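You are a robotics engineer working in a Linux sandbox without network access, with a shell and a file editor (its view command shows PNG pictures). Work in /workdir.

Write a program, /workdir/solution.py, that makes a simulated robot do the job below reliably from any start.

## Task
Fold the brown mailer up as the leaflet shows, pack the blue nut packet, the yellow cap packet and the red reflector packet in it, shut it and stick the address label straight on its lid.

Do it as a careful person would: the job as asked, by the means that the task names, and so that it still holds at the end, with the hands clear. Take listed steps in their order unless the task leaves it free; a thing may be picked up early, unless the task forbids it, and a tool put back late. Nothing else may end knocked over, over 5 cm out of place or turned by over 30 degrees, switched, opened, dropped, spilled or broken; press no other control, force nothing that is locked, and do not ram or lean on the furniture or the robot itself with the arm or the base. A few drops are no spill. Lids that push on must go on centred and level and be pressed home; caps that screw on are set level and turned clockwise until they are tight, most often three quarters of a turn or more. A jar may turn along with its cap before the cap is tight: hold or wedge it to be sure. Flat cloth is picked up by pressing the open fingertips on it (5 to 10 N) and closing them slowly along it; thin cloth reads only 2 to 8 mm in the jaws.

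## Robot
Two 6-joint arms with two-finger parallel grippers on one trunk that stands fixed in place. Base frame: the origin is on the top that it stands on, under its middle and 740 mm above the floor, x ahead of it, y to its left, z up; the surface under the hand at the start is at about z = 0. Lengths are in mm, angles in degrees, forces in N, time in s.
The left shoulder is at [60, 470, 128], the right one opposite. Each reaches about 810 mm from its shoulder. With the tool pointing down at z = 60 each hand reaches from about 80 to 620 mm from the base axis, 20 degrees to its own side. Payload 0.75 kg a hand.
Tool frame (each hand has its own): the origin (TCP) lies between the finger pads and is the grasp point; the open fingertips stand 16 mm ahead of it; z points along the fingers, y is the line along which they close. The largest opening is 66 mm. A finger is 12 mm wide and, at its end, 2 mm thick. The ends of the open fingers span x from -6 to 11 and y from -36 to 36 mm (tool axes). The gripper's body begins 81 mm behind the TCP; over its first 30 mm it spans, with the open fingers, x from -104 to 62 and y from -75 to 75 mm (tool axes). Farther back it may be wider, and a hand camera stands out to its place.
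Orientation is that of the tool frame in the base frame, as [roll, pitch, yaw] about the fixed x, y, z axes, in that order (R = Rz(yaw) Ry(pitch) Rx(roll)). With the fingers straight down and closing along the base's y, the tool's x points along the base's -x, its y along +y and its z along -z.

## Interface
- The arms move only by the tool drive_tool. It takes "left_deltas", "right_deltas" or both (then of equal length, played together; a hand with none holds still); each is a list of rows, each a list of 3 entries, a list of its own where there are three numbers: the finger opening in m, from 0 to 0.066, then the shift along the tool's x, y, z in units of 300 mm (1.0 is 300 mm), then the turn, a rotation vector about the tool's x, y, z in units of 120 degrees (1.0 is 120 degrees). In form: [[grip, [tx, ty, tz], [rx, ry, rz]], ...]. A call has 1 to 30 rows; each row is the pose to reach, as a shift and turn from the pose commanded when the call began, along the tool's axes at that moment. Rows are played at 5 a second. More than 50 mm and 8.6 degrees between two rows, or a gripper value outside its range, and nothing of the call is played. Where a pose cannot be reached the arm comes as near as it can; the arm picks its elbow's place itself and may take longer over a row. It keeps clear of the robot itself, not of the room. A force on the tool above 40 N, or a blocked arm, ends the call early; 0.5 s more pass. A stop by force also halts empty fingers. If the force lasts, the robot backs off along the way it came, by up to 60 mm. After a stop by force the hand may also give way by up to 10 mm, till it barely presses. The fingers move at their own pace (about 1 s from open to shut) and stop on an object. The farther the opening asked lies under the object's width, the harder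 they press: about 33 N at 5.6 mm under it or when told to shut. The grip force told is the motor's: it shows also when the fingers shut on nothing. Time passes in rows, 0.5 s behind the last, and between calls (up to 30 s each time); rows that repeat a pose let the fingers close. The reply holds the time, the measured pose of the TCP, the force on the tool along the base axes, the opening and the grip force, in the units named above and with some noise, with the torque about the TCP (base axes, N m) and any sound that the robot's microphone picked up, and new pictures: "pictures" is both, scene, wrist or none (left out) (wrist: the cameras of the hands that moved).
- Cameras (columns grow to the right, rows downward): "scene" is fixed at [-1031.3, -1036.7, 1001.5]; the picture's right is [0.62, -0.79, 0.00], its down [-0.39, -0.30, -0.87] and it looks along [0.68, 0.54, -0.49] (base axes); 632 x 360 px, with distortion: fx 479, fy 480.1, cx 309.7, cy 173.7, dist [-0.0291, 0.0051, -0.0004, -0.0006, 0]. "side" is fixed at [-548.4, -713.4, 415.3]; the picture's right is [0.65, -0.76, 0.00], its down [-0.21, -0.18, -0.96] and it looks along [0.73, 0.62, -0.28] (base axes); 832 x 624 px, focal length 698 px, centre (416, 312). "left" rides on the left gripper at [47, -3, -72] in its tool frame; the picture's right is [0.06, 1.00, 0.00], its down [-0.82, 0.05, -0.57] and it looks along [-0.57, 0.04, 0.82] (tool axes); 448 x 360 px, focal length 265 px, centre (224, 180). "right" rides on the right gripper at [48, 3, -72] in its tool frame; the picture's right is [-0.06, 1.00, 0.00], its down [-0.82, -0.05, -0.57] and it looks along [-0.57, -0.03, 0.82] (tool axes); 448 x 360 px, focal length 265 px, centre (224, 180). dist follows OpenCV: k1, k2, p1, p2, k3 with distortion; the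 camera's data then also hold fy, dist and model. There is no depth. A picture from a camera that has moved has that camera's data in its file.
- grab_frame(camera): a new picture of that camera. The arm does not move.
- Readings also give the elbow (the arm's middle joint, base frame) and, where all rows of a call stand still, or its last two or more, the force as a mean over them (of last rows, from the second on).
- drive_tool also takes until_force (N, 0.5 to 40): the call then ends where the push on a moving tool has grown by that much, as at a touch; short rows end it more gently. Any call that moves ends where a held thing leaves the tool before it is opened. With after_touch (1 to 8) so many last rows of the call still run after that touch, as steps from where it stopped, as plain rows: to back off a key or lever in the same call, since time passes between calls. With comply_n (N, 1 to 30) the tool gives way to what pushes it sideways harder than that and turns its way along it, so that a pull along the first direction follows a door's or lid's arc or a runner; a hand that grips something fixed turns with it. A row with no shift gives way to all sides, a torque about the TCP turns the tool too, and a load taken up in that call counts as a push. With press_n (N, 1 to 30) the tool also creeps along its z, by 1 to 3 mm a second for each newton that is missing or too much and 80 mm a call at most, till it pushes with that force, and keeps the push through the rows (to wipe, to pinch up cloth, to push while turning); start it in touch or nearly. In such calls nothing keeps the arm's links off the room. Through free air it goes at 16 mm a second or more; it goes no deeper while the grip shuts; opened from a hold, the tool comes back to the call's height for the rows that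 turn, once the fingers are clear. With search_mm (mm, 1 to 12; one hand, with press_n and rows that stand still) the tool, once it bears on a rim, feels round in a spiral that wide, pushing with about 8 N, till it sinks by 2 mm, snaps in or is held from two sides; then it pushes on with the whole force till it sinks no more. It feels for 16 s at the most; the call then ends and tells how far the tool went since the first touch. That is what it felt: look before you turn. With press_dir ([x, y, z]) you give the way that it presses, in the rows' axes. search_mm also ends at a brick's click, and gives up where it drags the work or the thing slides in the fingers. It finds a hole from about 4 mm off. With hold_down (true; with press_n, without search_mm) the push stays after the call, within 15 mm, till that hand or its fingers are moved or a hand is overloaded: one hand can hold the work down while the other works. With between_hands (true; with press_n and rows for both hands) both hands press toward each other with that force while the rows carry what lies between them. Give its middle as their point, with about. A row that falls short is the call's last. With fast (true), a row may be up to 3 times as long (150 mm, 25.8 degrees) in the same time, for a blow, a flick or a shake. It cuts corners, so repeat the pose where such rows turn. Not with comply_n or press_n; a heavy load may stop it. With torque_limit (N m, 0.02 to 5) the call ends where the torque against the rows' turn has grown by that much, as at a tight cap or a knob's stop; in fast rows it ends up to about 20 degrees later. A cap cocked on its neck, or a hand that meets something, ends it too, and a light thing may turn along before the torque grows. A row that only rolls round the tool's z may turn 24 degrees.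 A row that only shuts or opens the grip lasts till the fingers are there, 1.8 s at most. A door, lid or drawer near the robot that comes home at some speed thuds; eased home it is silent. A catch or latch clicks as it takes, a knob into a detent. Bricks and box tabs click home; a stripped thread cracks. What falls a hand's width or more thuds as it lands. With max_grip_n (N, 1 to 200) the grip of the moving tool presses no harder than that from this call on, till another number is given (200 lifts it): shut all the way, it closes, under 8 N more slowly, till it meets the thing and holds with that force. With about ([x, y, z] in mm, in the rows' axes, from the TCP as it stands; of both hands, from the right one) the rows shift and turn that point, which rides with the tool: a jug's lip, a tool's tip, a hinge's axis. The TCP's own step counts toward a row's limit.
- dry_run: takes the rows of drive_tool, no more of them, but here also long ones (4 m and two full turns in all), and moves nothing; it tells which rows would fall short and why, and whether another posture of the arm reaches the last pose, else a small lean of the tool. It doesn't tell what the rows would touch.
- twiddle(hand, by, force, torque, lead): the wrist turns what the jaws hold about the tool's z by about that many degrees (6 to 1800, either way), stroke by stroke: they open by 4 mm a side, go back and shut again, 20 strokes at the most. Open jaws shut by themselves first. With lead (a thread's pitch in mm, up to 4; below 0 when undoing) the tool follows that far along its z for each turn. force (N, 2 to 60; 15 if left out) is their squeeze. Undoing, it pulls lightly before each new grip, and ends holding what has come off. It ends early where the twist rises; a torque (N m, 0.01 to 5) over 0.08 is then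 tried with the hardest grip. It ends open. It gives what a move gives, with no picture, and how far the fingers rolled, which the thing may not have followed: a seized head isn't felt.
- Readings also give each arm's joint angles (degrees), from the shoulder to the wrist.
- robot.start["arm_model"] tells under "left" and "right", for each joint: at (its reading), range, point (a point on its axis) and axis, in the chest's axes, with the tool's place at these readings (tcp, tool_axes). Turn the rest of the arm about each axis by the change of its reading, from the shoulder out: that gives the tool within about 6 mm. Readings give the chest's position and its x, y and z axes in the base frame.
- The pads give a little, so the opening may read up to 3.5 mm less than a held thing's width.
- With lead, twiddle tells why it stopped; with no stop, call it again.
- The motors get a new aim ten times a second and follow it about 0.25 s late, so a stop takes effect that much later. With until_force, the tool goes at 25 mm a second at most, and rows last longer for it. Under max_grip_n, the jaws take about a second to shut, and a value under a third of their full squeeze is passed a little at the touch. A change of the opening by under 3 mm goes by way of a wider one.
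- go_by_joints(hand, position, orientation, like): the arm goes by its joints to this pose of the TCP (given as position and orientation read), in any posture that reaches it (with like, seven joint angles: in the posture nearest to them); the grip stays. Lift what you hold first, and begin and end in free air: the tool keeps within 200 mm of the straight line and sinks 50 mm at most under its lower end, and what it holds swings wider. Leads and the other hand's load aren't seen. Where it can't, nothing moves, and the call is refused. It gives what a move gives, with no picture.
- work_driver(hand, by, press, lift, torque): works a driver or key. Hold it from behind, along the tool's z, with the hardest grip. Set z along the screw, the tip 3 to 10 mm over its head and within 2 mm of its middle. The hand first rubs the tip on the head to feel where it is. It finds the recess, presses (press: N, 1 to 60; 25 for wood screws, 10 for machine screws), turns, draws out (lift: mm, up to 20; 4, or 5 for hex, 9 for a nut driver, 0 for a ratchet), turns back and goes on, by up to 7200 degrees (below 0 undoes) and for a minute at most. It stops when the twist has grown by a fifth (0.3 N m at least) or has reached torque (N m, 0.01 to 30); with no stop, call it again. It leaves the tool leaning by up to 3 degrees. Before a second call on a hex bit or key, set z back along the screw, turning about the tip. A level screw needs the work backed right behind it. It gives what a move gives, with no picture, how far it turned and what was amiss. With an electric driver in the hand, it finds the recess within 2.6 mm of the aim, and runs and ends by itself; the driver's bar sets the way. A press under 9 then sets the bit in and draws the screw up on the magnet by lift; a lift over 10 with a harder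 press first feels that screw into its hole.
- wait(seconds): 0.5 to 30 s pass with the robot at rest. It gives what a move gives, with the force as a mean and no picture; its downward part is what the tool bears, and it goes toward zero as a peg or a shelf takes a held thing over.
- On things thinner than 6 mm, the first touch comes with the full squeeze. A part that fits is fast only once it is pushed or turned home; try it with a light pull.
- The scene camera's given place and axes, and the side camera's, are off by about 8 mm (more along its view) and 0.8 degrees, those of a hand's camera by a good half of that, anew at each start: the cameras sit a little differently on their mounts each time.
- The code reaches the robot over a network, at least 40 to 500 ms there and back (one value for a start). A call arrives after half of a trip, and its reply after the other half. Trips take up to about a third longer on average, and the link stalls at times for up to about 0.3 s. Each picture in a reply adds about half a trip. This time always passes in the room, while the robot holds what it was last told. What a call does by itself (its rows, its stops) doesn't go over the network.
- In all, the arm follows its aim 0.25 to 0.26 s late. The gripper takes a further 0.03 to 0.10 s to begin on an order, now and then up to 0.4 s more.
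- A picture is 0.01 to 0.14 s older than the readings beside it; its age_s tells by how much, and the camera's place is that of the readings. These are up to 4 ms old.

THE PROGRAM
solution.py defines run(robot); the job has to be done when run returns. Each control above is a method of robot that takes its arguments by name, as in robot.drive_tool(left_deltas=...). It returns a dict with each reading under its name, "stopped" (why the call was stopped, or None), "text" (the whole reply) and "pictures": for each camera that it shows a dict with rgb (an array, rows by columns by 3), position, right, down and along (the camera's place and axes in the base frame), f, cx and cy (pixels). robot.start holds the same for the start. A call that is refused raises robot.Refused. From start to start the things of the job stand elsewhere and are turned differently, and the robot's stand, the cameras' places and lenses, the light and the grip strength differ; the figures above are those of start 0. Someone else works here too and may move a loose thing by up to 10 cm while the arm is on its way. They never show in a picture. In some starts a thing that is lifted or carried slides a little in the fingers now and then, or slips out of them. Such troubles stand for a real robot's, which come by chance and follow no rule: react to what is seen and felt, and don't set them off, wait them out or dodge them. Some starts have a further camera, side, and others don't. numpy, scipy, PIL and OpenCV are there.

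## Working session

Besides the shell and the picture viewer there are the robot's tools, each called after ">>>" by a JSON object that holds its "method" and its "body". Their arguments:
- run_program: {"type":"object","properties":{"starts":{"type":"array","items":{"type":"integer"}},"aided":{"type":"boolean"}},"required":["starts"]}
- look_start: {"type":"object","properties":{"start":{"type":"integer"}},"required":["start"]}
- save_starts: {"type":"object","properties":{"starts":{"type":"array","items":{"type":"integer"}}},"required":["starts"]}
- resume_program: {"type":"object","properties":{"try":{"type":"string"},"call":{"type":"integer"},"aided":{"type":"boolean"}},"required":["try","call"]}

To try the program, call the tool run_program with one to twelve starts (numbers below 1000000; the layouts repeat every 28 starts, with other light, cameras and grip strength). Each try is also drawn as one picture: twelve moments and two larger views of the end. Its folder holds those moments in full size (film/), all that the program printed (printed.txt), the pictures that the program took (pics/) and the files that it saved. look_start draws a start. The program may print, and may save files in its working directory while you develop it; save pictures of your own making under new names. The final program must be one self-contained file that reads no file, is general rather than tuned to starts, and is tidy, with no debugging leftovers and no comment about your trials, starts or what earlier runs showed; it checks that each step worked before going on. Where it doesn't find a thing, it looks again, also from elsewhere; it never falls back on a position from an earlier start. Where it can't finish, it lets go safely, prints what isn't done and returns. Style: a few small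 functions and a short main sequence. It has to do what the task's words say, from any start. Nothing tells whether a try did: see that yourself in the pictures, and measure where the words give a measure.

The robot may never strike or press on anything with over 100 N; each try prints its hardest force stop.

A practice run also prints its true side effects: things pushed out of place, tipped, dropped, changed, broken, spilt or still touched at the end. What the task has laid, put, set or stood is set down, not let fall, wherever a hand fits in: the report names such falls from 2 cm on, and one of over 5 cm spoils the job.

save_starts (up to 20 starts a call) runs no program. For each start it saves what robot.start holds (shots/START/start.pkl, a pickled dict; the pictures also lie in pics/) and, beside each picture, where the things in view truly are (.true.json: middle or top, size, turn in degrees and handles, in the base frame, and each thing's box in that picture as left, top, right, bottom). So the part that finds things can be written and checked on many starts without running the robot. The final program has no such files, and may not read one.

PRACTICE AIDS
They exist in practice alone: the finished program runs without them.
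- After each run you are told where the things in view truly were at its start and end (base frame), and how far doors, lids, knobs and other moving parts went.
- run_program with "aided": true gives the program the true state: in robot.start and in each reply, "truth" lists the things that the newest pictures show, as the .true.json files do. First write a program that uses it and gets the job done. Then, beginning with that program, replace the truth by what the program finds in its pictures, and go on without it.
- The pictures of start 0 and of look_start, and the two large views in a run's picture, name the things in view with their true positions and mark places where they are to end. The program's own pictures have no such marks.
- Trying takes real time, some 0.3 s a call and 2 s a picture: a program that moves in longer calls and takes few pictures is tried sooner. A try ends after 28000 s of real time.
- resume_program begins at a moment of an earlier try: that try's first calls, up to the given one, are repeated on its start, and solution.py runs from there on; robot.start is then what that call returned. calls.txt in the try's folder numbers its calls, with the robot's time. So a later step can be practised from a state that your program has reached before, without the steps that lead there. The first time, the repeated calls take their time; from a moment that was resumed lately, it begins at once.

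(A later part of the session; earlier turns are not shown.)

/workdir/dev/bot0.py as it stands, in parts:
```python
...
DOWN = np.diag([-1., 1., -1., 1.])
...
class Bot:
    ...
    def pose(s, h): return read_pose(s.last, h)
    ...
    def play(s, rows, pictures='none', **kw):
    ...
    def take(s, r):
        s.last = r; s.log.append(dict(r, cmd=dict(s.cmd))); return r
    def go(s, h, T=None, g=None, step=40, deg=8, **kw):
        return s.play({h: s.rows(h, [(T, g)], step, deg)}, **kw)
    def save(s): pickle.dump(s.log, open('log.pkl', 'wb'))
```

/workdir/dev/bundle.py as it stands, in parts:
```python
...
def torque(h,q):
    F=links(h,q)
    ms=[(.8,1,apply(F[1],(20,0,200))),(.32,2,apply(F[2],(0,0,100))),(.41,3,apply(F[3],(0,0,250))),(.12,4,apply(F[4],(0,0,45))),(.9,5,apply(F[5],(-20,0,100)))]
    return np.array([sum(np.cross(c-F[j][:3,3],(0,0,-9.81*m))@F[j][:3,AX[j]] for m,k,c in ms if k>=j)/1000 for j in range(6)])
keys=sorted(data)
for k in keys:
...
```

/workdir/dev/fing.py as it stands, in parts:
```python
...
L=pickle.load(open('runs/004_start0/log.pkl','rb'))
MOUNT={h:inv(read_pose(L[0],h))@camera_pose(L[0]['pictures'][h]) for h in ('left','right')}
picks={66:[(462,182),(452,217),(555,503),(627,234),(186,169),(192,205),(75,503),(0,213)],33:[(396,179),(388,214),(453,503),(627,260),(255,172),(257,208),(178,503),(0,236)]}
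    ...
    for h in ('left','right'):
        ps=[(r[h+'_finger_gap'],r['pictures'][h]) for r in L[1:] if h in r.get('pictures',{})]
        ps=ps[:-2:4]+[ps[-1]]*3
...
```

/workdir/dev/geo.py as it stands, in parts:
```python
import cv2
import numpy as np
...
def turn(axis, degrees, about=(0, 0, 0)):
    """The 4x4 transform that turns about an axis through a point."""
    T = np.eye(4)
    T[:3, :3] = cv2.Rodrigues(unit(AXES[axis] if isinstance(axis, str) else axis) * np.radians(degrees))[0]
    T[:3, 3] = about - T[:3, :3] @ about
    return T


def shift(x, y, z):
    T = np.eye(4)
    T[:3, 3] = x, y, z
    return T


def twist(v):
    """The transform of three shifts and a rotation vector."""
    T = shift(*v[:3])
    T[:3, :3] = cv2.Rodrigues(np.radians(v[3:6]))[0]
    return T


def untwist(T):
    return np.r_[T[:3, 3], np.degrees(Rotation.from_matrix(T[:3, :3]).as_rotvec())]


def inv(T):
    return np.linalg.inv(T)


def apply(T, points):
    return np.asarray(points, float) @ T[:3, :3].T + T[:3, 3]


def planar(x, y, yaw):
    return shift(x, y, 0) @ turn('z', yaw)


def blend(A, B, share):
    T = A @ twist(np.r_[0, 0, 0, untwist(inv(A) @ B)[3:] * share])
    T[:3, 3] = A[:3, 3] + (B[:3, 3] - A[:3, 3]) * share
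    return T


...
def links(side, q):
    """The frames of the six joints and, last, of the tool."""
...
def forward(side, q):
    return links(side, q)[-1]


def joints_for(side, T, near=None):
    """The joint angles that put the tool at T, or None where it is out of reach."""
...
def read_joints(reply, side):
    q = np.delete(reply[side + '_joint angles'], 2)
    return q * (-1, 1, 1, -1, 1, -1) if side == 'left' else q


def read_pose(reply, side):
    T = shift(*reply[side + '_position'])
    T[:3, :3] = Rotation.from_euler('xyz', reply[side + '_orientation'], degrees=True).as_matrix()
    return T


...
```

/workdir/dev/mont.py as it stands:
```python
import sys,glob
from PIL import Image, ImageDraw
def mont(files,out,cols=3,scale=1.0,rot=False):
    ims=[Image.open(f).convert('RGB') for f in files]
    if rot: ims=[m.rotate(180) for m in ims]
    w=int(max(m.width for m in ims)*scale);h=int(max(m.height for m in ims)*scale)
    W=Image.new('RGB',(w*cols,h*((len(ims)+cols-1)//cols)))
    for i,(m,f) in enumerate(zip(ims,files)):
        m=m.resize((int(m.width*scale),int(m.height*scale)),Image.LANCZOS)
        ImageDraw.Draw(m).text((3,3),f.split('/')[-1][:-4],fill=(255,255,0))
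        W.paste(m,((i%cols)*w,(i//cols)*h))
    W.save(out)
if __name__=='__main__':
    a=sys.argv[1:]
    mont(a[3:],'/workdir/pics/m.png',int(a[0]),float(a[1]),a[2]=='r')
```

```bash
cd /workdir; cat > dev/t.py <<'E'
import sys,pickle
src=open('dev/bundle.py').read();exec(src[:src.index("keys=sorted")])
for s in (0,1,2):
  L=pickle.load(open(f'runs/004_start{s}/log.pkl','rb'))
  for h in ('left','right'):
    rows=[]
    for k in range(3,len(L)-1):
        r=L[k]
        if h in r.get('pictures',{}) and r[h+'_finger_gap']>60:
            qc=joints_for(h,r['cmd'][h]);j=k
            while j>1 and np.abs(joints_for(h,L[j]['cmd'][h])-qc).max()<.01:j-=1
            dq=qc-joints_for(h,L[j]['cmd'][h]);q=read_joints(r,h)
            rows.append((dq,q-qc,torque(h,q)))
    dq,e,tau=map(np.array,zip(*rows))
    out=''
    for j in range(6):
        m=np.abs(dq[:,j])>3
        A=np.c_[np.ones(m.sum()),-np.sign(dq[m,j])]
        if j in(1,2): A=np.c_[A,A[:,1]*(np.abs(tau[m,j])-np.abs(tau[m,j]).mean()),np.abs(tau[m,j])-np.abs(tau[m,j]).mean()]
        c=np.linalg.lstsq(A,e[m,j],rcond=None)[0];out+=f' j{j}:{c}~{np.std(A@c-e[m,j]):.2f}'
    print(s,h,np.abs(tau).mean(0)[1:3],out)
    if s==0 and h=='right':
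        for a,b,c in rows: print('   ',a.round(0),b,c[1:3])
E
python3 dev/t.py
```

```text
0 left [5.65 4.03]  j0:[0.07 0.05]~0.17 j1:[-0.19  0.57  0.05  0.08]~0.16 j2:[ 0.29  0.27 -0.75 -0.77]~0.22 j3:[-0.01  0.09]~0.20 j4:[-0.1   0.23]~0.15 j5:[0.2  0.16]~0.35
0 right [9.22 4.46]  j0:[0.15 0.04]~0.11 j1:[ 1.06  0.78  0.16 -0.01]~0.31 j2:[ 0.28  0.3  -1.79  0.82]~0.54 j3:[-0.96  0.25]~0.18 j4:[-0.03  0.07]~0.29 j5:[0.02 0.24]~0.24
    [ 66.  53. -40.  22. -14.  16.] [ 0.38  0.6  -0.12 -1.33  0.23  0.18] [9.13 4.48]
    [-4.  4. -6.  5.  1. -1.] [ 0.2   0.88 -0.83 -1.23  0.52  0.58] [9.52 4.49]
    [  6. -10.  15. -10.   1.  -8.] [-0.07  1.9  -0.33 -0.49  0.1   0.18] [8.63 4.36]
    [ -5.  -4.  10.  14.  -7. -18.] [ 0.09  1.63 -0.18 -1.25  0.23  0.59] [8.2  4.33]
    [  0.   8. -21. -19.  11. -10.] [-0.04  0.18  0.49 -0.56  0.05  0.2 ] [8.93 4.42]
    [  7.  -2.   5.  -7. -10. -18.] [ 0.1   1.83  0.08 -0.88  0.05  0.2 ] [8.94 4.49]
    [-8.  3. -5. 10. 11. -6.] [ 0.27  0.08  0.64 -1.15 -0.07  0.14] [8.9  4.35]
    [-1.  3. -2. 21. -1. 89.] [ 0.17  0.19  0.44 -1.13  0.04 -0.02] [9.15 4.35]
    [ 17.   8. -11. -15.  -5.  15.] [ 0.23 -0.46  2.06 -0.7  -0.13 -0.07] [9.81 4.44]
    [-6.  1.  1.  6.  5.  3.] [ 0.1  -0.42  1.24 -1.28 -0.78 -0.43] [9.81 4.33]
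    [  6.  -8.  -0. -12.  -3.   3.] [ 0.15  1.78  0.9  -0.62  0.12 -0.44] [9.47 4.43]
    [ -2.  15. -18.  -1.   6.  19.] [ 0.06  0.2   0.98 -0.66  0.1  -0.57] [10.28  4.29]
    [ -6. -14.  23.  15. -17.  17.] [ 0.24  2.04 -0.26 -1.26  0.36 -0.02] [9.65 4.44]
    [-3.  3. -7.  9.  4. 11.] [ 0.23  0.22  0.81 -1.24 -0.13 -0.04] [9.65 4.38]
    [  5.   6.  -1.  -7. -16.   7.] [-0.01 -0.32  1.69 -0.54 -0.44 -0.84] [10.25  4.6 ]
    [ -1. -10.  18.   4. -11.  18.] [ 0.16  1.77  0.54 -0.9  -0.23 -0.38] [9.63 4.58]
    [-3. -3. -3. -4.  5.  4.] [-0.11  2.16  0.49 -0.61  0.12 -0.27] [9.44 4.59]
    [  9.   8. -16. -21.  14. -10.] [ 0.15  0.69 -0.03 -0.81  0.41  0.29] [9.83 4.48]
    [ -9.  -9.  32.  31. -21. -26.] [ 0.11  2.03 -0.17 -1.44  0.05  0.31] [9.17 4.46]
    [ -7. -10.   5.   6.   6. -15.] [ 0.21  1.43  0.16 -1.36 -0.55  0.39] [8.31 4.58]
    [  8.   7.  -4. -14.   0.  -7.] [-0.07  0.01  1.01 -0.68 -0.25 -0.11] [8.8  4.52]
    [ 0.  5. -9. -2.  3. -7.] [-0.08  0.3   0.54 -0.84  0.02  0.38] [9.34 4.59]
    [ -7. -19.  28.  25.  -2. -16.] [ 0.31  1.7  -0.08 -0.96 -0.09  0.23] [7.45 4.44]
    [ 13.  15. -20. -37. -22.  82.] [ 0.15  0.18  0.88 -1.22  0.16  0.09] [9.05 4.68]
1 left [5.52 4.  ]  j0:[-0.16  0.  ]~0.12 j1:[0.04 0.64 0.09 0.14]~0.16 j2:[0.21 0.41 0.25 0.32]~0.21 j3:[0.43 0.13]~0.18 j4:[-0.19  0.22]~0.18 j5:[-0.02  0.21]~0.25
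1 right [9.45 4.5 ]  j0:[0.08 0.04]~0.11 j1:[ 0.44  0.83 -0.18  0.47]~0.22 j2:[-0.24  0.17  0.38  0.21]~0.69 j3:[-0.56  0.1 ]~0.16 j4:[0.15 0.05]~0.35 j5:[0.14 0.23]~0.26
2 left [5.55 3.98]  j0:[-0.09  0.04]~0.17 j1:[-0.07  0.58  0.01  0.14]~0.16 j2:[0.24 0.34 0.06 0.56]~0.15 j3:[0.17 0.04]~0.14 j4:[-0.15  0.2 ]~0.20 j5:[0.11 0.19]~0.27
2 right [9.46 4.5 ]  j0:[ 0.11 -0.  ]~0.10 j1:[ 0.67  0.78 -0.06  0.32]~0.26 j2:[-0.3   0.17  1.    1.77]~0.56 j3:[-0.44  0.09]~0.13 j4:[0.27 0.18]~0.25 j5:[0.1  0.25]~0.25
```

```bash
cd /workdir; python3 - <<'E'
s=open('dev/t.py').read()
s=s.replace("    rows=[]\n","    rows=[];T0=read_pose(L[0],h);T1=T0.copy();T1[:3,:3]=np.diag([-1,1,-1]);E=T1@inv(T0)\n").replace("joints_for(h,r['cmd'][h])","joints_for(h,E@r['cmd'][h])").replace("joints_for(h,L[j]['cmd'][h])","joints_for(h,E@L[j]['cmd'][h])").replace("if s==0 and h=='right'","if 0").replace("if j in(1,2)","if 0")
open('dev/t.py','w').write(s)
E
python3 dev/t.py; python3 -c "
import pickle
for s in range(0,28,3):
    st=pickle.load(open(f'shots/{s}/start.pkl','rb')); print(st['left_position'],st['left_orientation'],st['right_position'],st['right_orientation'])"
```

```text
0 left [5.65 4.03]  j0:[0.17 0.08]~0.20 j1:[-0.01  0.41]~0.31 j2:[-0.51  0.33]~0.33 j3:[0.16 0.11]~0.16 j4:[1.27 0.33]~0.18 j5:[-0.1   0.13]~0.33
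0 right [9.22 4.46]  j0:[-0.    0.05]~0.10 j1:[1.27 0.75]~0.40 j2:[-0.47  0.14]~0.62 j3:[-0.28  0.28]~0.19 j4:[0.78 0.03]~0.40 j5:[0.32 0.17]~0.26
1 left [5.52 4.  ]  j0:[-0.04  0.04]~0.12 j1:[0.13 0.47]~0.30 j2:[-0.28  0.43]~0.25 j3:[0.28 0.21]~0.20 j4:[0.97 0.26]~0.20 j5:[-0.1   0.05]~0.34
1 right [9.45 4.5 ]  j0:[0.09 0.05]~0.11 j1:[0.93 0.69]~0.45 j2:[-0.84  0.1 ]~0.80 j3:[-0.51  0.15]~0.24 j4:[ 1.16 -0.01]~0.37 j5:[0.49 0.11]~0.35
2 left [5.55 3.98]  j0:[-0.02  0.06]~0.16 j1:[0.12 0.42]~0.36 j2:[-0.3  0.4]~0.21 j3:[0.25 0.12]~0.19 j4:[1.11 0.15]~0.20 j5:[-0.24  0.  ]~0.27
2 right [9.46 4.5 ]  j0:[ 0.18 -0.  ]~0.11 j1:[0.81 0.7 ]~0.32 j2:[-0.24  0.19]~0.58 j3:[-0.33  0.14]~0.11 j4:[0.83 0.2 ]~0.25 j5:[0.16 0.14]~0.25
[288.1, 8.0, 220.8] [179.2, -0.4, 179.7] [375.4, -467.3, 285.1] [180.0, -0.8, 179.9]
[289.0, 0.4, 220.8] [179.1, -0.4, 179.8] [293.0, -298.4, 327.3] [-179.5, -0.5, -179.9]
[287.9, 12.6, 221.6] [179.2, -0.4, 179.7] [292.5, -299.2, 337.8] [-179.5, -0.6, -179.9]
[276.3, 83.3, 274.2] [179.2, -0.4, 179.7] [361.4, -208.0, 222.7] [-179.5, -0.7, -179.7]
[331.0, 120.4, 221.8] [179.3, -0.5, 179.8] [369.4, -276.0, 223.3] [-179.5, -0.5, -179.8]
[350.5, 33.5, 221.3] [179.3, -0.6, 179.7] [273.5, -224.2, 304.2] [-179.4, -0.5, -179.7]
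[346.3, 64.1, 221.1] [179.1, -0.6, 179.7] [403.9, -288.4, 223.3] [-179.5, -0.7, -179.7]
[337.8, 99.8, 221.6] [179.2, -0.5, 179.7] [363.1, -204.9, 222.5] [-179.4, -0.6, -179.7]
[349.7, 44.8, 220.9] [179.2, -0.6, 179.7] [359.7, -211.5, 222.9] [-179.5, -0.6, -179.7]
[396.5, 469.8, 282.5] [179.9, -0.8, -180.0] [391.7, -437.8, 288.0] [-179.8, -0.8, -180.0]
```

```bash
cd /workdir; cat > dev/e3.py <<'E'
def sync(b,h,T):
    r=b.r.go_by_joints(hand=h,position=T[:3,3].tolist(),orientation=Rotation.from_matrix(T[:3,:3]).as_euler('xyz',degrees=True).tolist())
    b.cmd[h]=T; b.take(r); return r
def run(robot):
    b = Bot(robot); rng = np.random.default_rng(1)
    r=sync(b,'left',shift(250,300,150)@DOWN); print(r['text'])
    sync(b,'right',shift(250,-100,180)@turn('x',30)@DOWN)
    print(robot.dry_run(left_deltas=[[.066,[0,0,0],[0,0,0]],[.066,[0,-2,0],[0,0,0]]])['text'])
    for c in ({'left':shift(250,300,150)@DOWN,'right':shift(250,-50,180)@turn('x',30)@DOWN},{'left':shift(200,200,100)@turn('x',-40)@DOWN,'right':shift(200,-150,180)@turn('x',0)@DOWN}):
      for k in range(30):
        a=(40,40,10,10,4,4)[k%6]
        b.play({h:b.rows(h,[(shift(*rng.uniform(-a,a,3))@c[h]@twist(np.r_[0,0,0,rng.uniform(-a,a,3)/4]),None)],12,4) for h in c})
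    b.go('right',shift(300,-400,250)@DOWN)
    T=shift(200,200,60)@turn('z',0)@DOWN
    b.go('left',T)
    for z in (30,22,18,14,10,5,0,-5,5,14,22,30):
        r=b.go('left',shift(0,0,z-60)@T,step=5); print(z,r['left_position'],r['left_orientation'],r['left_contact_force'],read_joints(r,'left')-joints_for('left',b.cmd['left']))
    r=b.go('left',shift(0,0,-60)@T,step=5,until_force=5); print(r['text'])
    r=b.take(robot.wait(seconds=1)); print(r['left_position'],r['left_contact_force'])
    b.cmd['left']=b.pose('left'); print(b.go('left',shift(0,0,30)@b.cmd['left'])['left_position'])
    b.save()
E
cat dev/geo.py dev/bot0.py dev/e3.py > solution.py
```

```text
(no output)
```

>>> {"method": "run_program", "body": {"starts": [0], "aided": true}}

```text
start 0: the program ran to its end; ended at 123 s after 80 calls; force stops 1, the hardest at 51 N; side effects: none; picture: runs/005_start0/film.png
truly, at the start (base frame, mm): brown mailer middle [102.0, 191.0, 2.0], turned -83.0 degrees; blue nut packet middle [17.0, -185.0, 20.0], turned 3.0 degrees; brown mailer inside top [106.0, 192.0, 3.0], turned -83.0 degrees; yellow cap packet middle [28.0, -265.0, 20.0], turned 7.0 degrees; red reflector packet middle [120.0, -217.0, 20.0], turned -83.0 degrees; address label middle [217.0, -209.0, 87.0], turned -85.0 degrees; brown mailer right lid wing middle [284.0, 103.0, 2.0], turned to 0.0 degrees (shut 90.0, open 0.0); brown mailer right back ear middle [200.0, 82.0, 2.0], turned to 0.0 degrees (shut 90.0, open 0.0); brown mailer right inner wall middle [124.0, -1.0, 2.0], turned to 0.0 degrees (shut 90.0, open 0.0); label feeder middle [260.0, -206.0, 49.0], turned -85.0 degrees; brown mailer right wall top middle [120.0, 31.0, 2.0], turned to 0.0 degrees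 (shut 90.0, open 0.0); brown mailer right outer wall middle [116.0, 64.0, 2.0], turned to -0.0 degrees (shut 90.0, open 0.0); brown mailer lid middle [271.0, 211.0, 2.0], turned to -0.0 degrees (shut 90.0, open 0.0); mailer leaflet middle [520.0, 153.0, 133.0], turned -94.0 degrees; brown mailer back wall middle [187.0, 201.0, 2.0], turned to -0.0 degrees (shut 90.0, open 0.0); brown mailer tuck flap middle [351.0, 220.0, 2.0], turned to -0.0 degrees (shut 90.0, open 0.0)
truly, at the end (base frame, mm): brown mailer middle [102.0, 191.0, 2.0], turned -83.0 degrees; blue nut packet middle [17.0, -185.0, 20.0], turned 3.0 degrees; brown mailer inside top [105.0, 192.0, 3.0], turned -83.0 degrees; yellow cap packet middle [28.0, -265.0, 20.0], turned 7.0 degrees; red reflector packet middle [120.0, -217.0, 20.0], turned -83.0 degrees; address label middle [217.0, -209.0, 87.0], turned -85.0 degrees; brown mailer back wall middle [187.0, 202.0, 2.0], turned to -0.0 degrees (shut 90.0, open 0.0); brown mailer lid middle [271.0, 212.0, 2.0], turned to 0.1 degrees (shut 90.0, open 0.0); brown mailer left back ear middle [171.0, 320.0, 2.0], turned to 0.3 degrees (shut 90.0, open 0.0); brown mailer right back ear middle [200.0, 82.0, 2.0], turned to 0.2 degrees (shut 90.0, open 0.0); brown mailer left lid wing middle [259.0, 320.0, 2.0], turned to 0.5 degrees (shut 90.0, open 0.0); brown mailer right lid wing middle [284.0, 104.0, 2.0], turned to 0.3 degrees (shut 90.0, open 0.0); brown mailer tuck flap middle [351.0, 221.0, 2.0], turned to -0.0 degrees (shut 90.0, open 0.0); brown mailer left outer wall middle [86.0, 319.0, 2.0], turned to 0.0 degrees (shut 90.0, open 0.0); brown mailer right outer wall middle [117.0, 64.0, 2.0], turned to 0.0 degrees (shut 90.0, open 0.0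); brown mailer front wall middle [16.0, 181.0, 2.0], turned to -0.0 degrees (shut 90.0, open 0.0)
truly, parts that move: brown mailer right lid wing turns from 90 (shut) to 0 (open) degrees: 0 at the start, 0 to 0.3 on the way, 0.3 at the end; brown mailer right back ear turns from 90 (shut) to 0 (open) degrees: 0 at the start, 0 to 0.2 on the way, 0.2 at the end; brown mailer right inner wall turns from 90 (shut) to 0 (open) degrees: 0 at the start, 0 to 0 on the way, 0 at the end; brown mailer right wall top turns from 90 (shut) to 0 (open) degrees: 0 at the start, 0 to 0 on the way, 0 at the end; brown mailer right outer wall turns from 90 (shut) to 0 (open) degrees: -0 at the start, -0 to -0 on the way, 0 at the end; brown mailer lid turns from 90 (shut) to 0 (open) degrees: -0 at the start, -0 to 0.1 on the way, 0.1 at the end; brown mailer back wall turns from 90 (shut) to 0 (open) degrees: -0 at the start, -0 to -0 on the way, -0 at the end; brown mailer tuck flap turns from 90 (shut) to 0 (open) degrees: -0 at the start, -0 to -0 on the way, -0 at the end
ose from here)
30 [200.7, 200.1, 30.1] [179.6, -0.1, 180.0] [0.6, -1.6, 1.7] [-0.   0.2 -0.3  0.1  0.5 -0. ]
22 [199.9, 201.2, 21.2] [179.6, -0.1, 180.0] [0.2, -1.3, 2.1] [-0.   0.2 -0.1  0.1  0.3 -0. ]
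18 [200.1, 200.9, 18.0] [179.6, 0.0, 180.0] [0.0, -0.7, 2.9] [-0.   0.1 -0.1  0.2  0.4 -0. ]
14 [200.2, 200.9, 17.8] [179.6, 0.0, 180.0] [-2.1, 4.5, 20.9] [-0.  -0.5 -0.4  0.2  1.1 -0.1]
10 [200.2, 201.0, 17.8] [179.7, 0.1, -179.9] [-4.8, 6.8, 34.4] [-0.  -1.  -0.5  0.2  1.8 -0.2]
STOP stopped in row 2 (left hand): the force on the tool passed its limit at 51 N (the readings are from after the stop); the commanded pose is now the measured one
5 [200.2, 200.9, 18.1] [179.8, 0.2, -179.7] [0.6, -0.5, 5.7] [-0.1 -1.9 -0.7  0.4  2.8 -0.5]
0 [200.5, 200.5, 18.1] [179.9, 0.3, -179.6] [-2.3, 4.1, 16.6] [-0.  -2.7 -0.9  0.4  3.6 -0.7]
-5 [200.6, 200.6, 18.0] [-179.9, 0.5, -179.5] [-5.2, 8.5, 34.3] [-0.1 -3.6 -1.   0.5  4.3 -0.8]
5 [200.5, 200.5, 18.3] [-179.9, 0.5, -179.5] [-0.9, -0.6, 6.5] [-0.1 -2.1 -0.5  0.5  2.3 -0.9]
14 [198.4, 204.6, 20.6] [179.0, -0.1, -179.8] [-0.3, 1.0, -2.7] [-0.1 -1.2 -0.2  0.4  2.2 -0.6]
22 [198.1, 204.0, 28.5] [178.9, -0.3, -179.8] [0.2, 1.2, -2.3] [-0.1 -0.9 -0.3  0.3  2.4 -0.4]
30 [198.3, 203.6, 36.5] [178.9, -0.3, -179.8] [0.3, 0.0, -3.0] [-0.1 -0.8 -0.5  0.2  2.5 -0.4]
STOP stopped in row 6 (left hand): the force on the tool changed by as much as was asked; the commanded pose now lies on the row's line, as far along as the tool got
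clock: 120.3
left_position: [201.1, 198.9, 18.3]
left_orientation: [-179.9, 0.4, -179.8]
left_contact_force: [-0.9, -0.3, 2.7]
left_torque: [-0.02, 0.01, 0.02]
left_finger_gap: 65.8
left_gripper_force: 0.1
left_joint angles: [62.7, 4.8, 0.0, 128.0, -0.3, 46.9, 63.1]
left_elbow: [99.0, 394.9, 422.0]
right_position: [298.5, -400.9, 244.4]
right_orientation: [-179.6, -1.3, 179.8]
right_contact_force: [-1.3, -0.3, -0.5]
right_torque: [0.04, -0.05, 0.02]
right_finger_gap: 66.0
right_gripper_force: 0.0
right_joint angles: [16.1, -20.0, 0.0, 107.4, 0.0, 94.0, 16.3]
right_elbow: [15.0, -483.1, 430.0]
left joints allow a turn about the tool's z of: [230.0, -110.0]
chest position: [-0.1, 0.2, 127.9]
chest axes: [[1.0, 0.0, 0.0], [0.0, 1.0, 0.0], [0.0, 0.0, 1.0]]
stops so far: 1, the hardest at 51 N
stopped in row 6 (left hand): the force on the tool changed by as much as was asked; the commanded pose now lies on the row's line, as far along as the tool got
[201.0, 199.0, 18.4] [1.3, -1.5, 0.1]
[198.2, 203.6, 41.6]
```

```bash
cd /workdir; grep -n -i -A4 "row 1\|reach" runs/005_start0/printed.txt | cut -c1-300| head -12; cat > dev/t.py <<'E'
import sys,pickle
exec(open('dev/geo.py').read())
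np.set_printoptions(precision=1,suppress=True,linewidth=190)
L=pickle.load(open('runs/005_start0/log.pkl','rb'))
for h in ('left','right'):
  rows=[]
  for k in range(3,63):
    r=L[k];qc=joints_for(h,r['cmd'][h]);q=joints_for(h,read_pose(r,h));dq=qc-joints_for(h,L[k-1]['cmd'][h])
    rows.append((dq,q-qc,read_pose(r,h)[:3,3]-r['cmd'][h][:3,3]))
    if k<16: print(h,dq,(q-qc)*10,read_pose(r,h)[:3,3]-r['cmd'][h][:3,3],r[h+'_contact_force'],r['clock'])
  dq,e,p=map(np.array,zip(*rows))
  for sl in (slice(0,30),slice(30,60)):
    print(h,p[sl].mean(0),p[sl].std(0),end=' ')
    for j in range(6):
        A=np.c_[np.ones(30),-np.clip(dq[sl,j]/1.,-1,1)];c=np.linalg.lstsq(A,e[sl,j],rcond=None)[0];print(f'j{j}: {c[0]:.2f} {c[1]:.2f} ~{np.std(A@c-e[sl,j]):.2f}',end=' ')
    print()
E
python3 dev/t.py
```

```text
20:left hand would fall short: row 2 (row 2: the arm would meet the other arm; short by 266.0 mm and 0.0 degrees; no clear posture reaches the last pose from here)
21-30 [200.7, 200.1, 30.1] [179.6, -0.1, 180.0] [0.6, -1.6, 1.7] [-0.   0.2 -0.3  0.1  0.5 -0. ]
22-22 [199.9, 201.2, 21.2] [179.6, -0.1, 180.0] [0.2, -1.3, 2.1] [-0.   0.2 -0.1  0.1  0.3 -0. ]
23-18 [200.1, 200.9, 18.0] [179.6, 0.0, 180.0] [0.0, -0.7, 2.9] [-0.   0.1 -0.1  0.2  0.4 -0. ]
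24-14 [200.2, 200.9, 17.8] [179.6, 0.0, 180.0] [-2.1, 4.5, 20.9] [-0.  -0.5 -0.4  0.2  1.1 -0.1]
left [ 11.7  -8.   12.8  -6.5 -12.5  12.9] [-5.1  4.7  0.1  4.   4.  -5.2] [-1.9  0.1 -2.2] [2.7, -1.3, 1.2] 7.1
left [-14.8   0.7  -3.3  12.9   6.  -20.1] [ 1.1  0.7  9.6 -1.1 -3.8 -1.6] [-2.6  2.6 -5.3] [-1.2, 2.1, -1.4] 9.1
left [ 3.7  7.7 -9.9 -4.3  6.   9.6] [-0.7 -1.4 11.6  0.5 -5.1  0.2] [-3.1  2.5 -5.2] [-1.7, 0.7, -0.8] 10.6
left [-2.8 -0.3  0.6 -0.9  2.3 -3.1] [ 0.8  4.   2.7  2.2 -4.1  1.7] [ 0.9  0.6 -3.1] [0.8, 0.1, -0.1] 11.8
left [ 2.2 -1.4  0.8 -1.2 -2.2  1.4] [-2.1  9.5 -0.2  2.   3.3 -1.7] [-0.7  0.2 -4.1] [2.2, -2.1, 0.7] 12.9
left [-0.3  1.7 -1.4 -0.8  0.8 -1.2] [ 0.4 -1.3 10.6  1.7 -4.7  0.4] [-2.2  3.  -4.8] [-1.3, 2.0, -0.5] 14.1
left [ -0.1  10.3 -10.7   6.2   8.9   7.5] [ 3.2  2.2  9.7 -3.  -4.6  0. ] [-2.   2.5 -5.8] [-2.3, 2.2, -1.5] 15.7
left [ -5.4  -1.4  -2.5   1.   -1.2 -17.5] [ 2.3 12.4  6.6 -0.9  3.   4.4] [-1.5  3.  -9.5] [0.9, -0.9, -1.3] 17.8
left [  6.1 -10.7  15.5  -7.7  -8.5  10.9] [-5.7 10.6 -0.4  4.3  1.9 -5.4] [-0.8 -0.7 -4.4] [1.3, -1.4, 0.6] 19.6
left [-1.5  4.2 -3.2  3.9 -0.2 -1. ] [ 2.7  0.3  7.7 -1.1  2.9  0.7] [-3.   4.  -3.9] [-2.1, 2.0, -0.5] 21.0
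left [ 1.5 -3.   1.4 -2.2  1.2  0.6] [-1.5  8.1  1.8  3.5 -4.2  0.1] [ 1.  -0.2 -4.5] [2.3, -1.4, 0.1] 22.3
left [ 1.   0.3 -0.4 -0.8 -0.2  2.3] [ 1.5  5.   5.9  0.3 -1.6  1.1] [-1.2  2.  -5.2] [-0.3, -0.3, -0.5] 23.5
left [ 6.6 -3.8  7.2 -4.4 -5.9  0.3] [ 0.9  8.5 -0.1  0.8  3.4 -0.7] [-0.6  1.1 -3.6] [1.1, -1.4, 0.4] 25.1
left [-1.7  1.6 -4.2] [1.4 1.2 2. ] j0: 0.01 0.20 ~0.17 j1: 0.41 0.48 ~0.17 j2: 0.44 0.43 ~0.18 j3: 0.04 0.17 ~0.11 j4: 0.03 0.29 ~0.18 j5: -0.01 0.15 ~0.20 
left [-2.   2.  -4.7] [1.6 1.5 2.5] j0: 0.00 0.18 ~0.19 j1: 0.44 0.44 ~0.20 j2: 0.37 0.47 ~0.16 j3: 0.28 0.24 ~0.38 j4: 0.08 0.28 ~0.21 j5: -0.23 0.15 ~0.49 
right [ -4.1   7.9  -6.5  15.8  -1.2 -13.1] [ 2.1 -0.1 11.7 -7.1 -0.3  5.8] [-3.6 -4.2 -8.6] [-1.5, -2.6, -0.1] 7.1
right [  9.6  -8.2   4.4 -16.2  -2.3  28.3] [-1.3 14.2  1.8  0.6 -2.7  0.5] [  1.8   1.1 -11.4] [3.3, 3.7, 0.5] 9.1
right [-1.7  7.4 -7.5 -2.6  5.8 -7.3] [ 3.   2.1 11.2 -0.1 -3.5  4.7] [-3.7 -2.1 -8.5] [-0.8, -2.6, -1.5] 10.6
right [-0.  -0.3 -0.   0.5 -1.  -1.1] [ 3.3  5.5  9.  -5.1  1.7  6.9] [ -3.4  -2.9 -10.9] [-2.0, -2.3, -0.3] 11.8
right [ 0.5  0.5 -0.1 -0.   0.4 -1. ] [-0.4  2.4  8.3 -0.8 -2.3  2.5] [-0.7 -2.6 -7. ] [-0.5, -2.6, -0.5] 12.9
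right [ 1.   0.4 -0.4 -2.1 -1.   2.2] [-0.8  2.6  9.4  1.9  2.8  0.5] [-2.3 -3.9 -8.4] [-2.1, -3.5, -1.3] 14.1
right [ -5.2   7.1  -9.3  12.2   4.1 -16.6] [ 1.9 -0.2 14.2 -2.5 -5.4  1.2] [-2.7 -3.1 -8.9] [-2.1, -2.8, -0.9] 15.7
right [ -0.5 -13.7  23.9   1.6 -19.8  -1.7] [ 2.5 15.5 -3.5 -7.7  7.8  6.6] [ -1.4   0.8 -11.5] [2.1, 3.2, 0.6] 17.8
right [  3.7   7.2 -15.5 -10.7  15.9  13.2] [-2.5  0.9 11.8  4.  -0.9 -1.7] [-1.3 -4.1 -8. ] [-2.1, -2.9, -1.4] 19.6
right [-0.6 -1.2  3.   1.  -0.9 -0.3] [ 1.  12.6  0.7 -1.7  4.  -0.4] [ -1.   -0.3 -11. ] [1.7, 2.4, 0.8] 21.0
right [ 1.9 -0.3  0.2 -2.1 -1.3  3.4] [-2.  15.6  0.3  0.   5.1 -0.7] [  0.8  -0.9 -13.3] [1.7, 1.8, 0.8] 22.3
right [-0.3  0.9 -1.  -0.4  0.3 -0.9] [ 0.7  5.8  6.8 -2.4  2.9  3.2] [-1.9 -3.  -9.6] [-0.3, -2.3, -1.7] 23.5
right [ -0.4   3.8  -4.3 -12.1   2.7  12.6] [-0.1  0.7 12.1  3.1 -1.3 -3. ] [-3.2 -3.8 -8. ] [-2.0, -3.0, -1.1] 25.1
right [ -1.2  -2.  -10.3] [1.5 1.8 2.7] j0: 0.02 0.16 ~0.10 j1: 0.86 0.71 ~0.30 j2: 0.58 0.54 ~0.20 j3: -0.11 0.29 ~0.22 j4: 0.06 0.24 ~0.21 j5: 0.08 0.27 ~0.19 
right [-0.3 -0.7 -6.7] [1.1 2.1 1.9] j0: -0.01 0.18 ~0.13 j1: 0.74 0.61 ~0.24 j2: 0.46 0.51 ~0.23 j3: 0.01 0.21 ~0.14 j4: -0.05 0.25 ~0.16 j5: -0.02 0.31 ~0.18 
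```

```bash
cd /workdir
cat > dev/arm.py <<'E'

# ---------------------------------------------------------------- moving the arms

SIDES = ('left', 'right')
DOWN = np.diag([-1., 1., -1., 1.])
TIP = np.array([3.4, 0, 16.3])          # the middle of the shut fingertips, in the tool frame
OPEN = 66.


class Trouble(Exception):
    """A step has not worked."""


def droop_and_drag(side, q):
    """How far each joint sags under the arm's weight, and how far friction lets it trail its command."""
    frames = links(side, q)
    out = frames[0][:3, 0]
    weights = ((7.8, frames[1], (20, 0, 200)), (3.1, frames[2], (0, 0, 100)), (4., frames[3], (0, 0, 250)),
               (10., frames[5], (-18, 0, 93)))
    shoulder, elbow = (sum(w * (apply(F, c) - frames[j][:3, 3]) @ out for w, F, c in weights[j - 1:]) / 1000
                       for j in (1, 2))
    return np.array([0, .09 * shoulder, .11 * elbow, 0, 0, 0]), np.array([.18, .1 + .063 * abs(shoulder), .47, .2, .26, .2])


class Arm:
    """One arm. Its poses are where the tool truly is: the readings, corrected by the joints' offsets."""

    def __init__(self, side, reply):
        self.side, self.offsets = side, np.zeros(6)
        self.read(reply)
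        self.command, self.goal, self.way = read_pose(reply, side), self.pose, np.zeros(6)
        self.grip = min(self.gap, OPEN)

    def read(self, reply):
        q = read_joints(reply, self.side)
        fine = joints_for(self.side, read_pose(reply, self.side), q)
        self.q = fine if fine is not None and np.abs(fine - q).max() < .5 else q
        self.gap, self.force = reply[self.side + '_finger_gap'], np.array(reply[self.side + '_contact_force'])

    @property
    def pose(self):
        return forward(self.side, self.q + self.offsets)

    def joints(self, T, near=None):
        q = joints_for(self.side, T, self.q if near is None else near)
        if q is None:
            raise Trouble(f'the {self.side} hand cannot reach {T[:3, 3].round()}')
        return q - self.offsets

    def commands(self, poses):
        """For each pose, the command that brings the soft arm there, and the way its joints last moved."""
        q, way, out = self.joints(self.goal), self.way, []
        for T in poses:
            last, q = q, self.joints(T, q)
            way = np.clip(way + (q - last) / .25, -1, 1)
            droop, drag = droop_and_drag(self.side, q)
            out.append((forward(self.side, q - droop + drag * way), way))
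        return out

    def learn(self, share):
        """In free air: take what is left between goal and reading into the idea of the command."""
        droop, drag = droop_and_drag(self.side, self.q)
        self.command = blend(self.command, forward(self.side, self.q - droop + drag * self.way), share)
        self.goal = self.pose


def steps(start, waypoints, mm, degrees):
    """Poses from start through the waypoints, at most so far apart."""
    poses = []
    for T in waypoints:
        gap = untwist(inv(start) @ T)
        n = int(max(1, np.ceil(np.linalg.norm(gap[:3]) / mm), np.ceil(np.linalg.norm(gap[3:]) / degrees)))
        poses += [blend(start, T, i / n) for i in range(1, n + 1)]
        start = T
    return poses


class Rig:
    def __init__(self, robot):
        self.robot, self.reply = robot, robot.start
        self.arms = {side: Arm(side, robot.start) for side in SIDES}
        self.left, self.right = self.arms.values()

    def take(self, reply):
        self.reply = reply
        for arm in self.arms.values():
            arm.read(reply)
        return reply

    def play(self, tracks, pictures='none', **options):
        """Plays {arm: [(pose, opening), ...]}, one row each. Returns why it was stopped, if it was."""
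        count = max(map(len, tracks.values()))
        for first in range(0, count, 30):
            rows, plans = {}, {}
            for arm, track in tracks.items():
                part = (track + track[-1:] * count)[first:min(first + 30, count)]
                plans[arm] = part, arm.commands([T for T, _ in part])
                moves = [untwist(inv(arm.command) @ C) for C, _ in plans[arm][1]]
                rows[arm.side + '_deltas'] = [[grip / 1000, (m[:3] / 300).tolist(), (m[3:] / 120).tolist()]
                                              for (_, grip), m in zip(part, moves)]
            last = first + 30 >= count
            stopped = self.take(self.robot.drive_tool(pictures=pictures if last else 'none', **rows, **options))['stopped']
            for arm, (part, commands) in plans.items():
                if stopped:
                    self.after_stop(arm, part, commands, stopped)
                else:
                    (arm.goal, arm.grip), (arm.command, arm.way) = part[-1], commands[-1]
            if stopped:
                return stopped
        return None

    def after_stop(self, arm, part, commands, why):
        found = re.search(r'row (\d+)', why)
        row = min(int(found.group(1)), len(part)) - 1 if found else len(part) - 1
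        here, end = read_pose(self.reply, arm.side), commands[row][0]
        begin = commands[row - 1][0] if row else arm.command
        line = end[:3, 3] - begin[:3, 3]
        share = np.clip((here[:3, 3] - begin[:3, 3]) @ line / max(line @ line, 1e-6), -2, 1)
        arm.command = blend(begin, end, share) if "row's line" in why else here
        arm.goal, arm.grip, arm.way = arm.pose, part[row][1], commands[row][1]

    def move(self, paths, grips=None, mm=30, degrees=6, free=False, **options):
        """Moves {arm: waypoints}; the hands start together."""
        grips = grips or {}
        tracks = {arm: [(T, grips.get(arm, arm.grip)) for T in steps(arm.goal, path, mm, degrees)]
                  for arm, path in paths.items()}
        stopped = self.play(tracks, **options)
        if free and not stopped:
            for arm in paths:
                arm.learn(.5)
        return stopped

    def go(self, arm, *path, grip=None, **options):
        return self.move({arm: path or [arm.goal]}, None if grip is None else {arm: grip}, **options)

    def wait(self, seconds):
        self.take(self.robot.wait(seconds=seconds))

E
sed -i 's/^import cv2/import re\n\nimport cv2/' dev/geo.py
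cat > dev/dbg.py <<'E'

import pickle
np.set_printoptions(precision=1, suppress=True, linewidth=170)
OFFS = {0: ([0.35, -0.49, 0.27, -1.12, -0.09, 0.21], [0.65, 0.1, -0.46, -1.65, 0.35, -1.88])}
def truth(rig):
    return {t['name'].replace('brown mailer ', '').replace('brown mailer', 'base').replace(' wall', '').replace('lid wing', 'wing').replace(' flap', ''): t for t in rig.reply['truth']}
def true_box(rig):
    m = truth(rig)['base']; return planar(m['centre'][0], m['centre'][1], m['yaw'] + 90)
def angles(rig):
    return {k: t['now'] for k, t in truth(rig).items() if 'now' in t}
def show(rig, tag, *arms):
    B = true_box(rig); s = f"{tag} t={rig.reply['clock']} box={B[:2, 3]},{truth(rig)['base']['yaw'] + 90},tilt{truth(rig)['base']['tilt']}"
    for a in arms:
        s += f" {a.side[0].upper()} tip={apply(inv(B) @ a.pose, TIP)} err={a.pose[:3, 3] - a.goal[:3, 3]} F={a.force} g={a.gap}"
    print(s, ' '.join(f"{k.replace('left ', 'L').replace('right ', 'R').replace(' ', '')}={v:.0f}" for k, v in sorted(angles(rig).items()) if abs(v) > 1.5))
def hand(point, heading, tilt, finger=0., roll=0):
    """Tool pose: the tip of a finger (y offset) at point; the fingers lean toward heading and close along it."""
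    return shift(*point) @ turn('z', heading - 90) @ turn('x', tilt) @ turn('z', roll) @ DOWN @ shift(*-(TIP + (0, finger, 0)))
E
cat > dev/e4.py <<'E'
def run(robot):
    rig = Rig(robot); L, R = rig.left, rig.right
    L.offsets, R.offsets = map(np.array, OFFS[0]); L.goal, R.goal = L.pose, R.pose
    B = true_box(rig)
    # right holds the lid; left scoops the left wing
    hold = lambda z: B @ hand((180, -60, z), 90, 35, roll=90)
    scoop = lambda y, z, tilt=40: B @ hand((182, y, z), -90, tilt, finger=33, roll=180)
    rig.move({L: [shift(250, 300, 220) @ DOWN, scoop(150, 60)], R: [shift(300, -150, 250) @ DOWN, hold(60)]}, free=True); show(rig, 'air', L, R)
    rig.move({L: [scoop(150, 15)], R: [hold(15)]}, mm=10, free=True, pictures='both'); show(rig, 'near', L, R)
    print(rig.go(R, hold(-15), mm=3, until_force=4)); show(rig, 'touch', R)
    rig.go(R, shift(0, 0, -8) @ R.goal, mm=3); show(rig, 'hold', R)
    print(rig.go(L, scoop(150, -15), mm=3, until_force=3)); show(rig, 'touch', L)
    z = apply(inv(B) @ L.pose, TIP + (0, 33, 0))[2]; print('z', z)
    for y, dz in ((142, 0), (137, 0), (133, 0), (129, 0), (127, 3), (125, 7), (122, 12), (115, 22), (105, 30), (90, 35), (70, 30), (60, 22)):
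        rig.go(L, scoop(y, z + dz), mm=3, pictures='wrist' if y in (129, 122, 105, 70) else 'none'); show(rig, f'y{y}', L)
    rig.go(L, scoop(120, 70), mm=10, pictures='both'); show(rig, 'off', L)
    for i in range(3): rig.wait(5); show(rig, 'wait')
E
cat > dev/mk.sh <<'E'
#!/bin/sh
cd /workdir; cat dev/geo.py dev/box.py dev/arm.py dev/dbg.py "$@" > solution.py; python3 -m py_compile solution.py
E
chmod +x dev/mk.sh; dev/mk.sh dev/e4.py; python3 -c "
from solution import *
B=planar(102,191,7)
T=B @ hand((180, -60, 3), 90, 35, roll=90);print(joints_for('right',T),T)
T=B @ hand((182, 150, 0), -90, 40, finger=33, roll=180);print(joints_for('left',T),T,apply(T,TIP+(0,-33,0)))"
```

```text
[ 64.2  51.3  55.5  25.7  45.7 -46.4] [[  0.1  -1.   -0.1 288.8]
 [ -0.8  -0.1   0.6 146.9]
 [ -0.6   0.   -0.8  18.3]
 [  0.    0.    0.    1. ]]
[  1.5  -7.  152.2 -58.8  48.4  40.5] [[ -1.   -0.1   0.1 269.5]
 [ -0.1   0.8  -0.6 347.8]
 [ -0.   -0.6  -0.8  33.7]
 [  0.    0.    0.    1. ]] [270.5 311.9  42.4]
```

>>> {"method": "run_program", "body": {"starts": [0], "aided": true}}

```text
start 0: the program ran to its end; ended at 55 s after 21 calls; force stops 0; side effects: none; picture: runs/006_start0/film.png
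truly, at the start (base frame, mm): brown mailer middle [102.0, 191.0, 2.0], turned -83.0 degrees; blue nut packet middle [17.0, -185.0, 20.0], turned 3.0 degrees; brown mailer inside top [106.0, 192.0, 3.0], turned -83.0 degrees; yellow cap packet middle [28.0, -265.0, 20.0], turned 7.0 degrees; red reflector packet middle [120.0, -217.0, 20.0], turned -83.0 degrees; address label middle [217.0, -209.0, 87.0], turned -85.0 degrees; brown mailer right lid wing middle [284.0, 103.0, 2.0], turned to 0.0 degrees (shut 90.0, open 0.0); brown mailer right back ear middle [200.0, 82.0, 2.0], turned to 0.0 degrees (shut 90.0, open 0.0); brown mailer right inner wall middle [124.0, -1.0, 2.0], turned to 0.0 degrees (shut 90.0, open 0.0); label feeder middle [260.0, -206.0, 49.0], turned -85.0 degrees; brown mailer right wall top middle [120.0, 31.0, 2.0], turned to 0.0 degrees (shut 90.0, open 0.0); brown mailer right outer wall middle [116.0, 64.0, 2.0], turned to -0.0 degrees (shut 90.0, open 0.0); brown mailer lid middle [271.0, 211.0, 2.0], turned to -0.0 degrees (shut 90.0, open 0.0); mailer leaflet middle [520.0, 153.0, 133.0], turned -94.0 degrees; brown mailer back wall middle [187.0, 201.0, 2.0], turned to -0.0 degrees (shut 90.0, open 0.0); brown mailer tuck flap middle [351.0, 220.0, 2.0], turned to -0.0 degrees (shut 90.0, open 0.0)
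truly, at the end (base frame, mm): brown mailer middle [101.0, 189.0, 2.0], turned -84.0 degrees; blue nut packet middle [17.0, -185.0, 20.0], turned 3.0 degrees; brown mailer inside top [105.0, 189.0, 3.0], turned -84.0 degrees; yellow cap packet middle [28.0, -265.0, 20.0], turned 7.0 degrees; red reflector packet middle [120.0, -217.0, 20.0], turned -83.0 degrees; address label middle [217.0, -209.0, 87.0], turned -85.0 degrees; brown mailer right lid wing middle [282.0, 97.0, 2.0], turned to 0.0 degrees (shut 90.0, open 0.0); brown mailer lid middle [271.0, 205.0, 2.0], turned to -0.0 degrees (shut 90.0, open 0.0); brown mailer tuck flap middle [351.0, 213.0, 2.0], turned to 0.0 degrees (shut 90.0, open 0.0); brown mailer left lid wing middle [261.0, 314.0, 2.0], turned to -0.0 degrees (shut 90.0, open 0.0); brown mailer back wall middle [187.0, 197.0, 2.0], turned to 0.0 degrees (shut 90.0, open 0.0); brown mailer right back ear middle [197.0, 78.0, 2.0], turned to 0.0 degrees (shut 90.0, open 0.0); brown mailer left back ear middle [174.0, 316.0, 2.0], turned to 0.0 degrees (shut 90.0, open 0.0); brown mailer right outer wall middle [114.0, 61.0, 2.0], turned to 0.0 degrees (shut 90.0, open 0.0); brown mailer right wall top middle [117.0, 29.0, 2.0], turned to -0.0 degrees (shut 90.0, open 0.0); brown mailer left outer wall middle [89.0, 316.0, 2.0], turned to 0.0 degrees (shut 90.0, open 0.0)
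truly, parts that move: brown mailer right lid wing turns from 90 (shut) to 0 (open) degrees: 0 at the start, 0 to 0 on the way, 0 at the end; brown mailer right back ear turns from 90 (shut) to 0 (open) degrees: 0 at the start, 0 to 0 on the way, 0 at the end; brown mailer right inner wall turns from 90 (shut) to 0 (open) degrees: 0 at the start, 0 to 0 on the way, 0 at the end; brown mailer right wall top turns from 90 (shut) to 0 (open) degrees: 0 at the start, 0 to 0 on the way, -0 at the end; brown mailer right outer wall turns from 90 (shut) to 0 (open) degrees: -0 at the start, -0 to -0 on the way, 0 at the end; brown mailer lid turns from 90 (shut) to 0 (open) degrees: -0 at the start, -0 to -0 on the way, -0 at the end; brown mailer back wall turns from 90 (shut) to 0 (open) degrees: -0 at the start, -0 to -0 on the way, 0 at the end; brown mailer tuck flap turns from 90 (shut) to 0 (open) degrees: -0 at the start, -0 to -0 on the way, 0 at the end
] err=[0. 0. 0.] F=[-0.9 -0.1  1.2] g=66.0 R tip=[180.9 -62.7  59.9] err=[0. 0. 0.] F=[-2.7 -5.2 -0.3] g=66.0 
near t=8.5 box=[102. 191.],7.0,tilt0 L tip=[181.9 124.5  38. ] err=[0. 0. 0.] F=[0.  0.4 1.4] g=66.0 R tip=[180.1 -58.6  14.4] err=[0. 0. 0.] F=[1.2 0.2 1.3] g=66.0 
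stopped in row 6 (right hand): the force on the tool changed by as much as was asked; the commanded pose now lies on the row's line, as far along as the tool got
touch t=11.1 box=[102. 192.],7.0,tilt0 R tip=[181.2 -58.3   7. ] err=[0. 0. 0.] F=[1.2 2.6 2.4] g=66.0 
hold t=12.5 box=[102. 191.],7.0,tilt0 R tip=[181.5 -57.7   8. ] err=[ 0.2 -0.3  9.1] F=[ 0.  -1.3  2.8] g=66.0 
stopped in row 8 (left hand): the force on the tool changed by as much as was asked; the commanded pose now lies on the row's line, as far along as the tool got
touch t=15.1 box=[102. 191.],7.0,tilt0 L tip=[182.7 123.6  23.8] err=[0. 0. 0.] F=[ 3.7 -1.1  1. ] g=65.5 
z 2.499744309490616
y142 t=16.6 box=[102. 191.],7.0,tilt0 L tip=[183.6 115.5  25.8] err=[ 1.7 -1.   2.1] F=[-2.5  0.3  1.4] g=66.0 
y137 t=17.8 box=[102. 191.],7.0,tilt0 L tip=[184.5 111.3  26.2] err=[ 2.5 -0.1  2.5] F=[-2.9  1.9  1. ] g=66.0 
y133 t=19.1 box=[101. 191.],6.0,tilt0 L tip=[183.7 110.6  26.6] err=[2.6 0.1 2.9] F=[-2.1  0.6  1.6] g=66.0 
y129 t=20.4 box=[101. 189.],6.0,tilt0 L tip=[185.2 108.4  26.5] err=[3.8 0.1 2.8] F=[-1.7  1.5  1.9] g=66.0 
y127 t=21.8 box=[101. 189.],6.0,tilt0 L tip=[184.  105.3  28.2] err=[ 2.7 -1.1  1.4] F=[ 1.1  0.6 -2.4] g=66.0 
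y125 t=23.1 box=[101. 189.],6.0,tilt0 L tip=[183.8 103.7  31.5] err=[ 2.4 -0.8  0.7] F=[ 0.1  0.4 -3.4] g=66.0 
y122 t=24.3 box=[101. 189.],6.0,tilt0 L tip=[183.1 100.6  36.9] err=[ 1.8 -1.   1.2] F=[ 0.  -1.1 -2.3] g=66.0 
y115 t=26.4 box=[101. 189.],6.0,tilt0 L tip=[182.8  94.9  46.5] err=[1.2 0.3 0.8] F=[-0.2 -0.1 -2.9] g=66.0 
y105 t=28.2 box=[101. 189.],6.0,tilt0 L tip=[182.6  84.6  55.2] err=[ 0.9 -0.   1.4] F=[-0.1  0.  -2.4] g=66.0 
y90 t=30.4 box=[101. 189.],6.0,tilt0 L tip=[183.4  69.6  60.1] err=[1.3 0.1 1.4] F=[ 0.4  0.8 -0.9] g=66.0 
y70 t=32.7 box=[101. 189.],6.0,tilt0 L tip=[183.7  48.4  55.9] err=[ 1.4 -1.2  2.1] F=[-2.3  1.8  0.4] g=66.0 
y60 t=34.8 box=[101. 189.],6.0,tilt0 L tip=[184.2  38.6  49.3] err=[ 1.6 -0.9  3.5] F=[-2.6  1.5 -0.3] g=66.0 
off t=37.2 box=[101. 189.],6.0,tilt0 L tip=[182.8  99.2  92.2] err=[ 1.4 -0.4  1. ] F=[ 0.2 -0.3 -2.2] g=66.0 
wait t=43.4 box=[101. 189.],6.0,tilt0 
wait t=49.3 box=[101. 189.],6.0,tilt0 
wait t=55.2 box=[101. 189.],6.0,tilt0
```

```bash
cd /workdir; ls runs/006_start0/pics/*.png runs/006_start0/film | tr '\n' ' '; P=runs/006_start0/pics; python3 dev/mont.py 3 1.2 n $(ls $P/*left.png | sed -n 2,4p) $(ls $P/*right.png | sed -n 2p)  $(ls $P/*scene.png | sed -n 2p) runs/006_start0/film/04*
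```

```text
runs/006_start0/pics/000_left.png runs/006_start0/pics/000_right.png runs/006_start0/pics/000_scene.png runs/006_start0/pics/000_side.png runs/006_start0/pics/003_left.png runs/006_start0/pics/003_right.png runs/006_start0/pics/003_scene.png runs/006_start0/pics/011_left.png runs/006_start0/pics/015_left.png runs/006_start0/pics/018_left.png runs/006_start0/pics/020_left.png runs/006_start0/pics/023_left.png runs/006_start0/pics/023_scene.png  runs/006_start0/film: 00_0s.png 01_7s.png 02_8s.png 03_15s.png 04_20s.png 05_26s.png 06_33s.png 07_37s.png 08_43s.png 09_49s.png 10_55s.png 11_55s.png 
```

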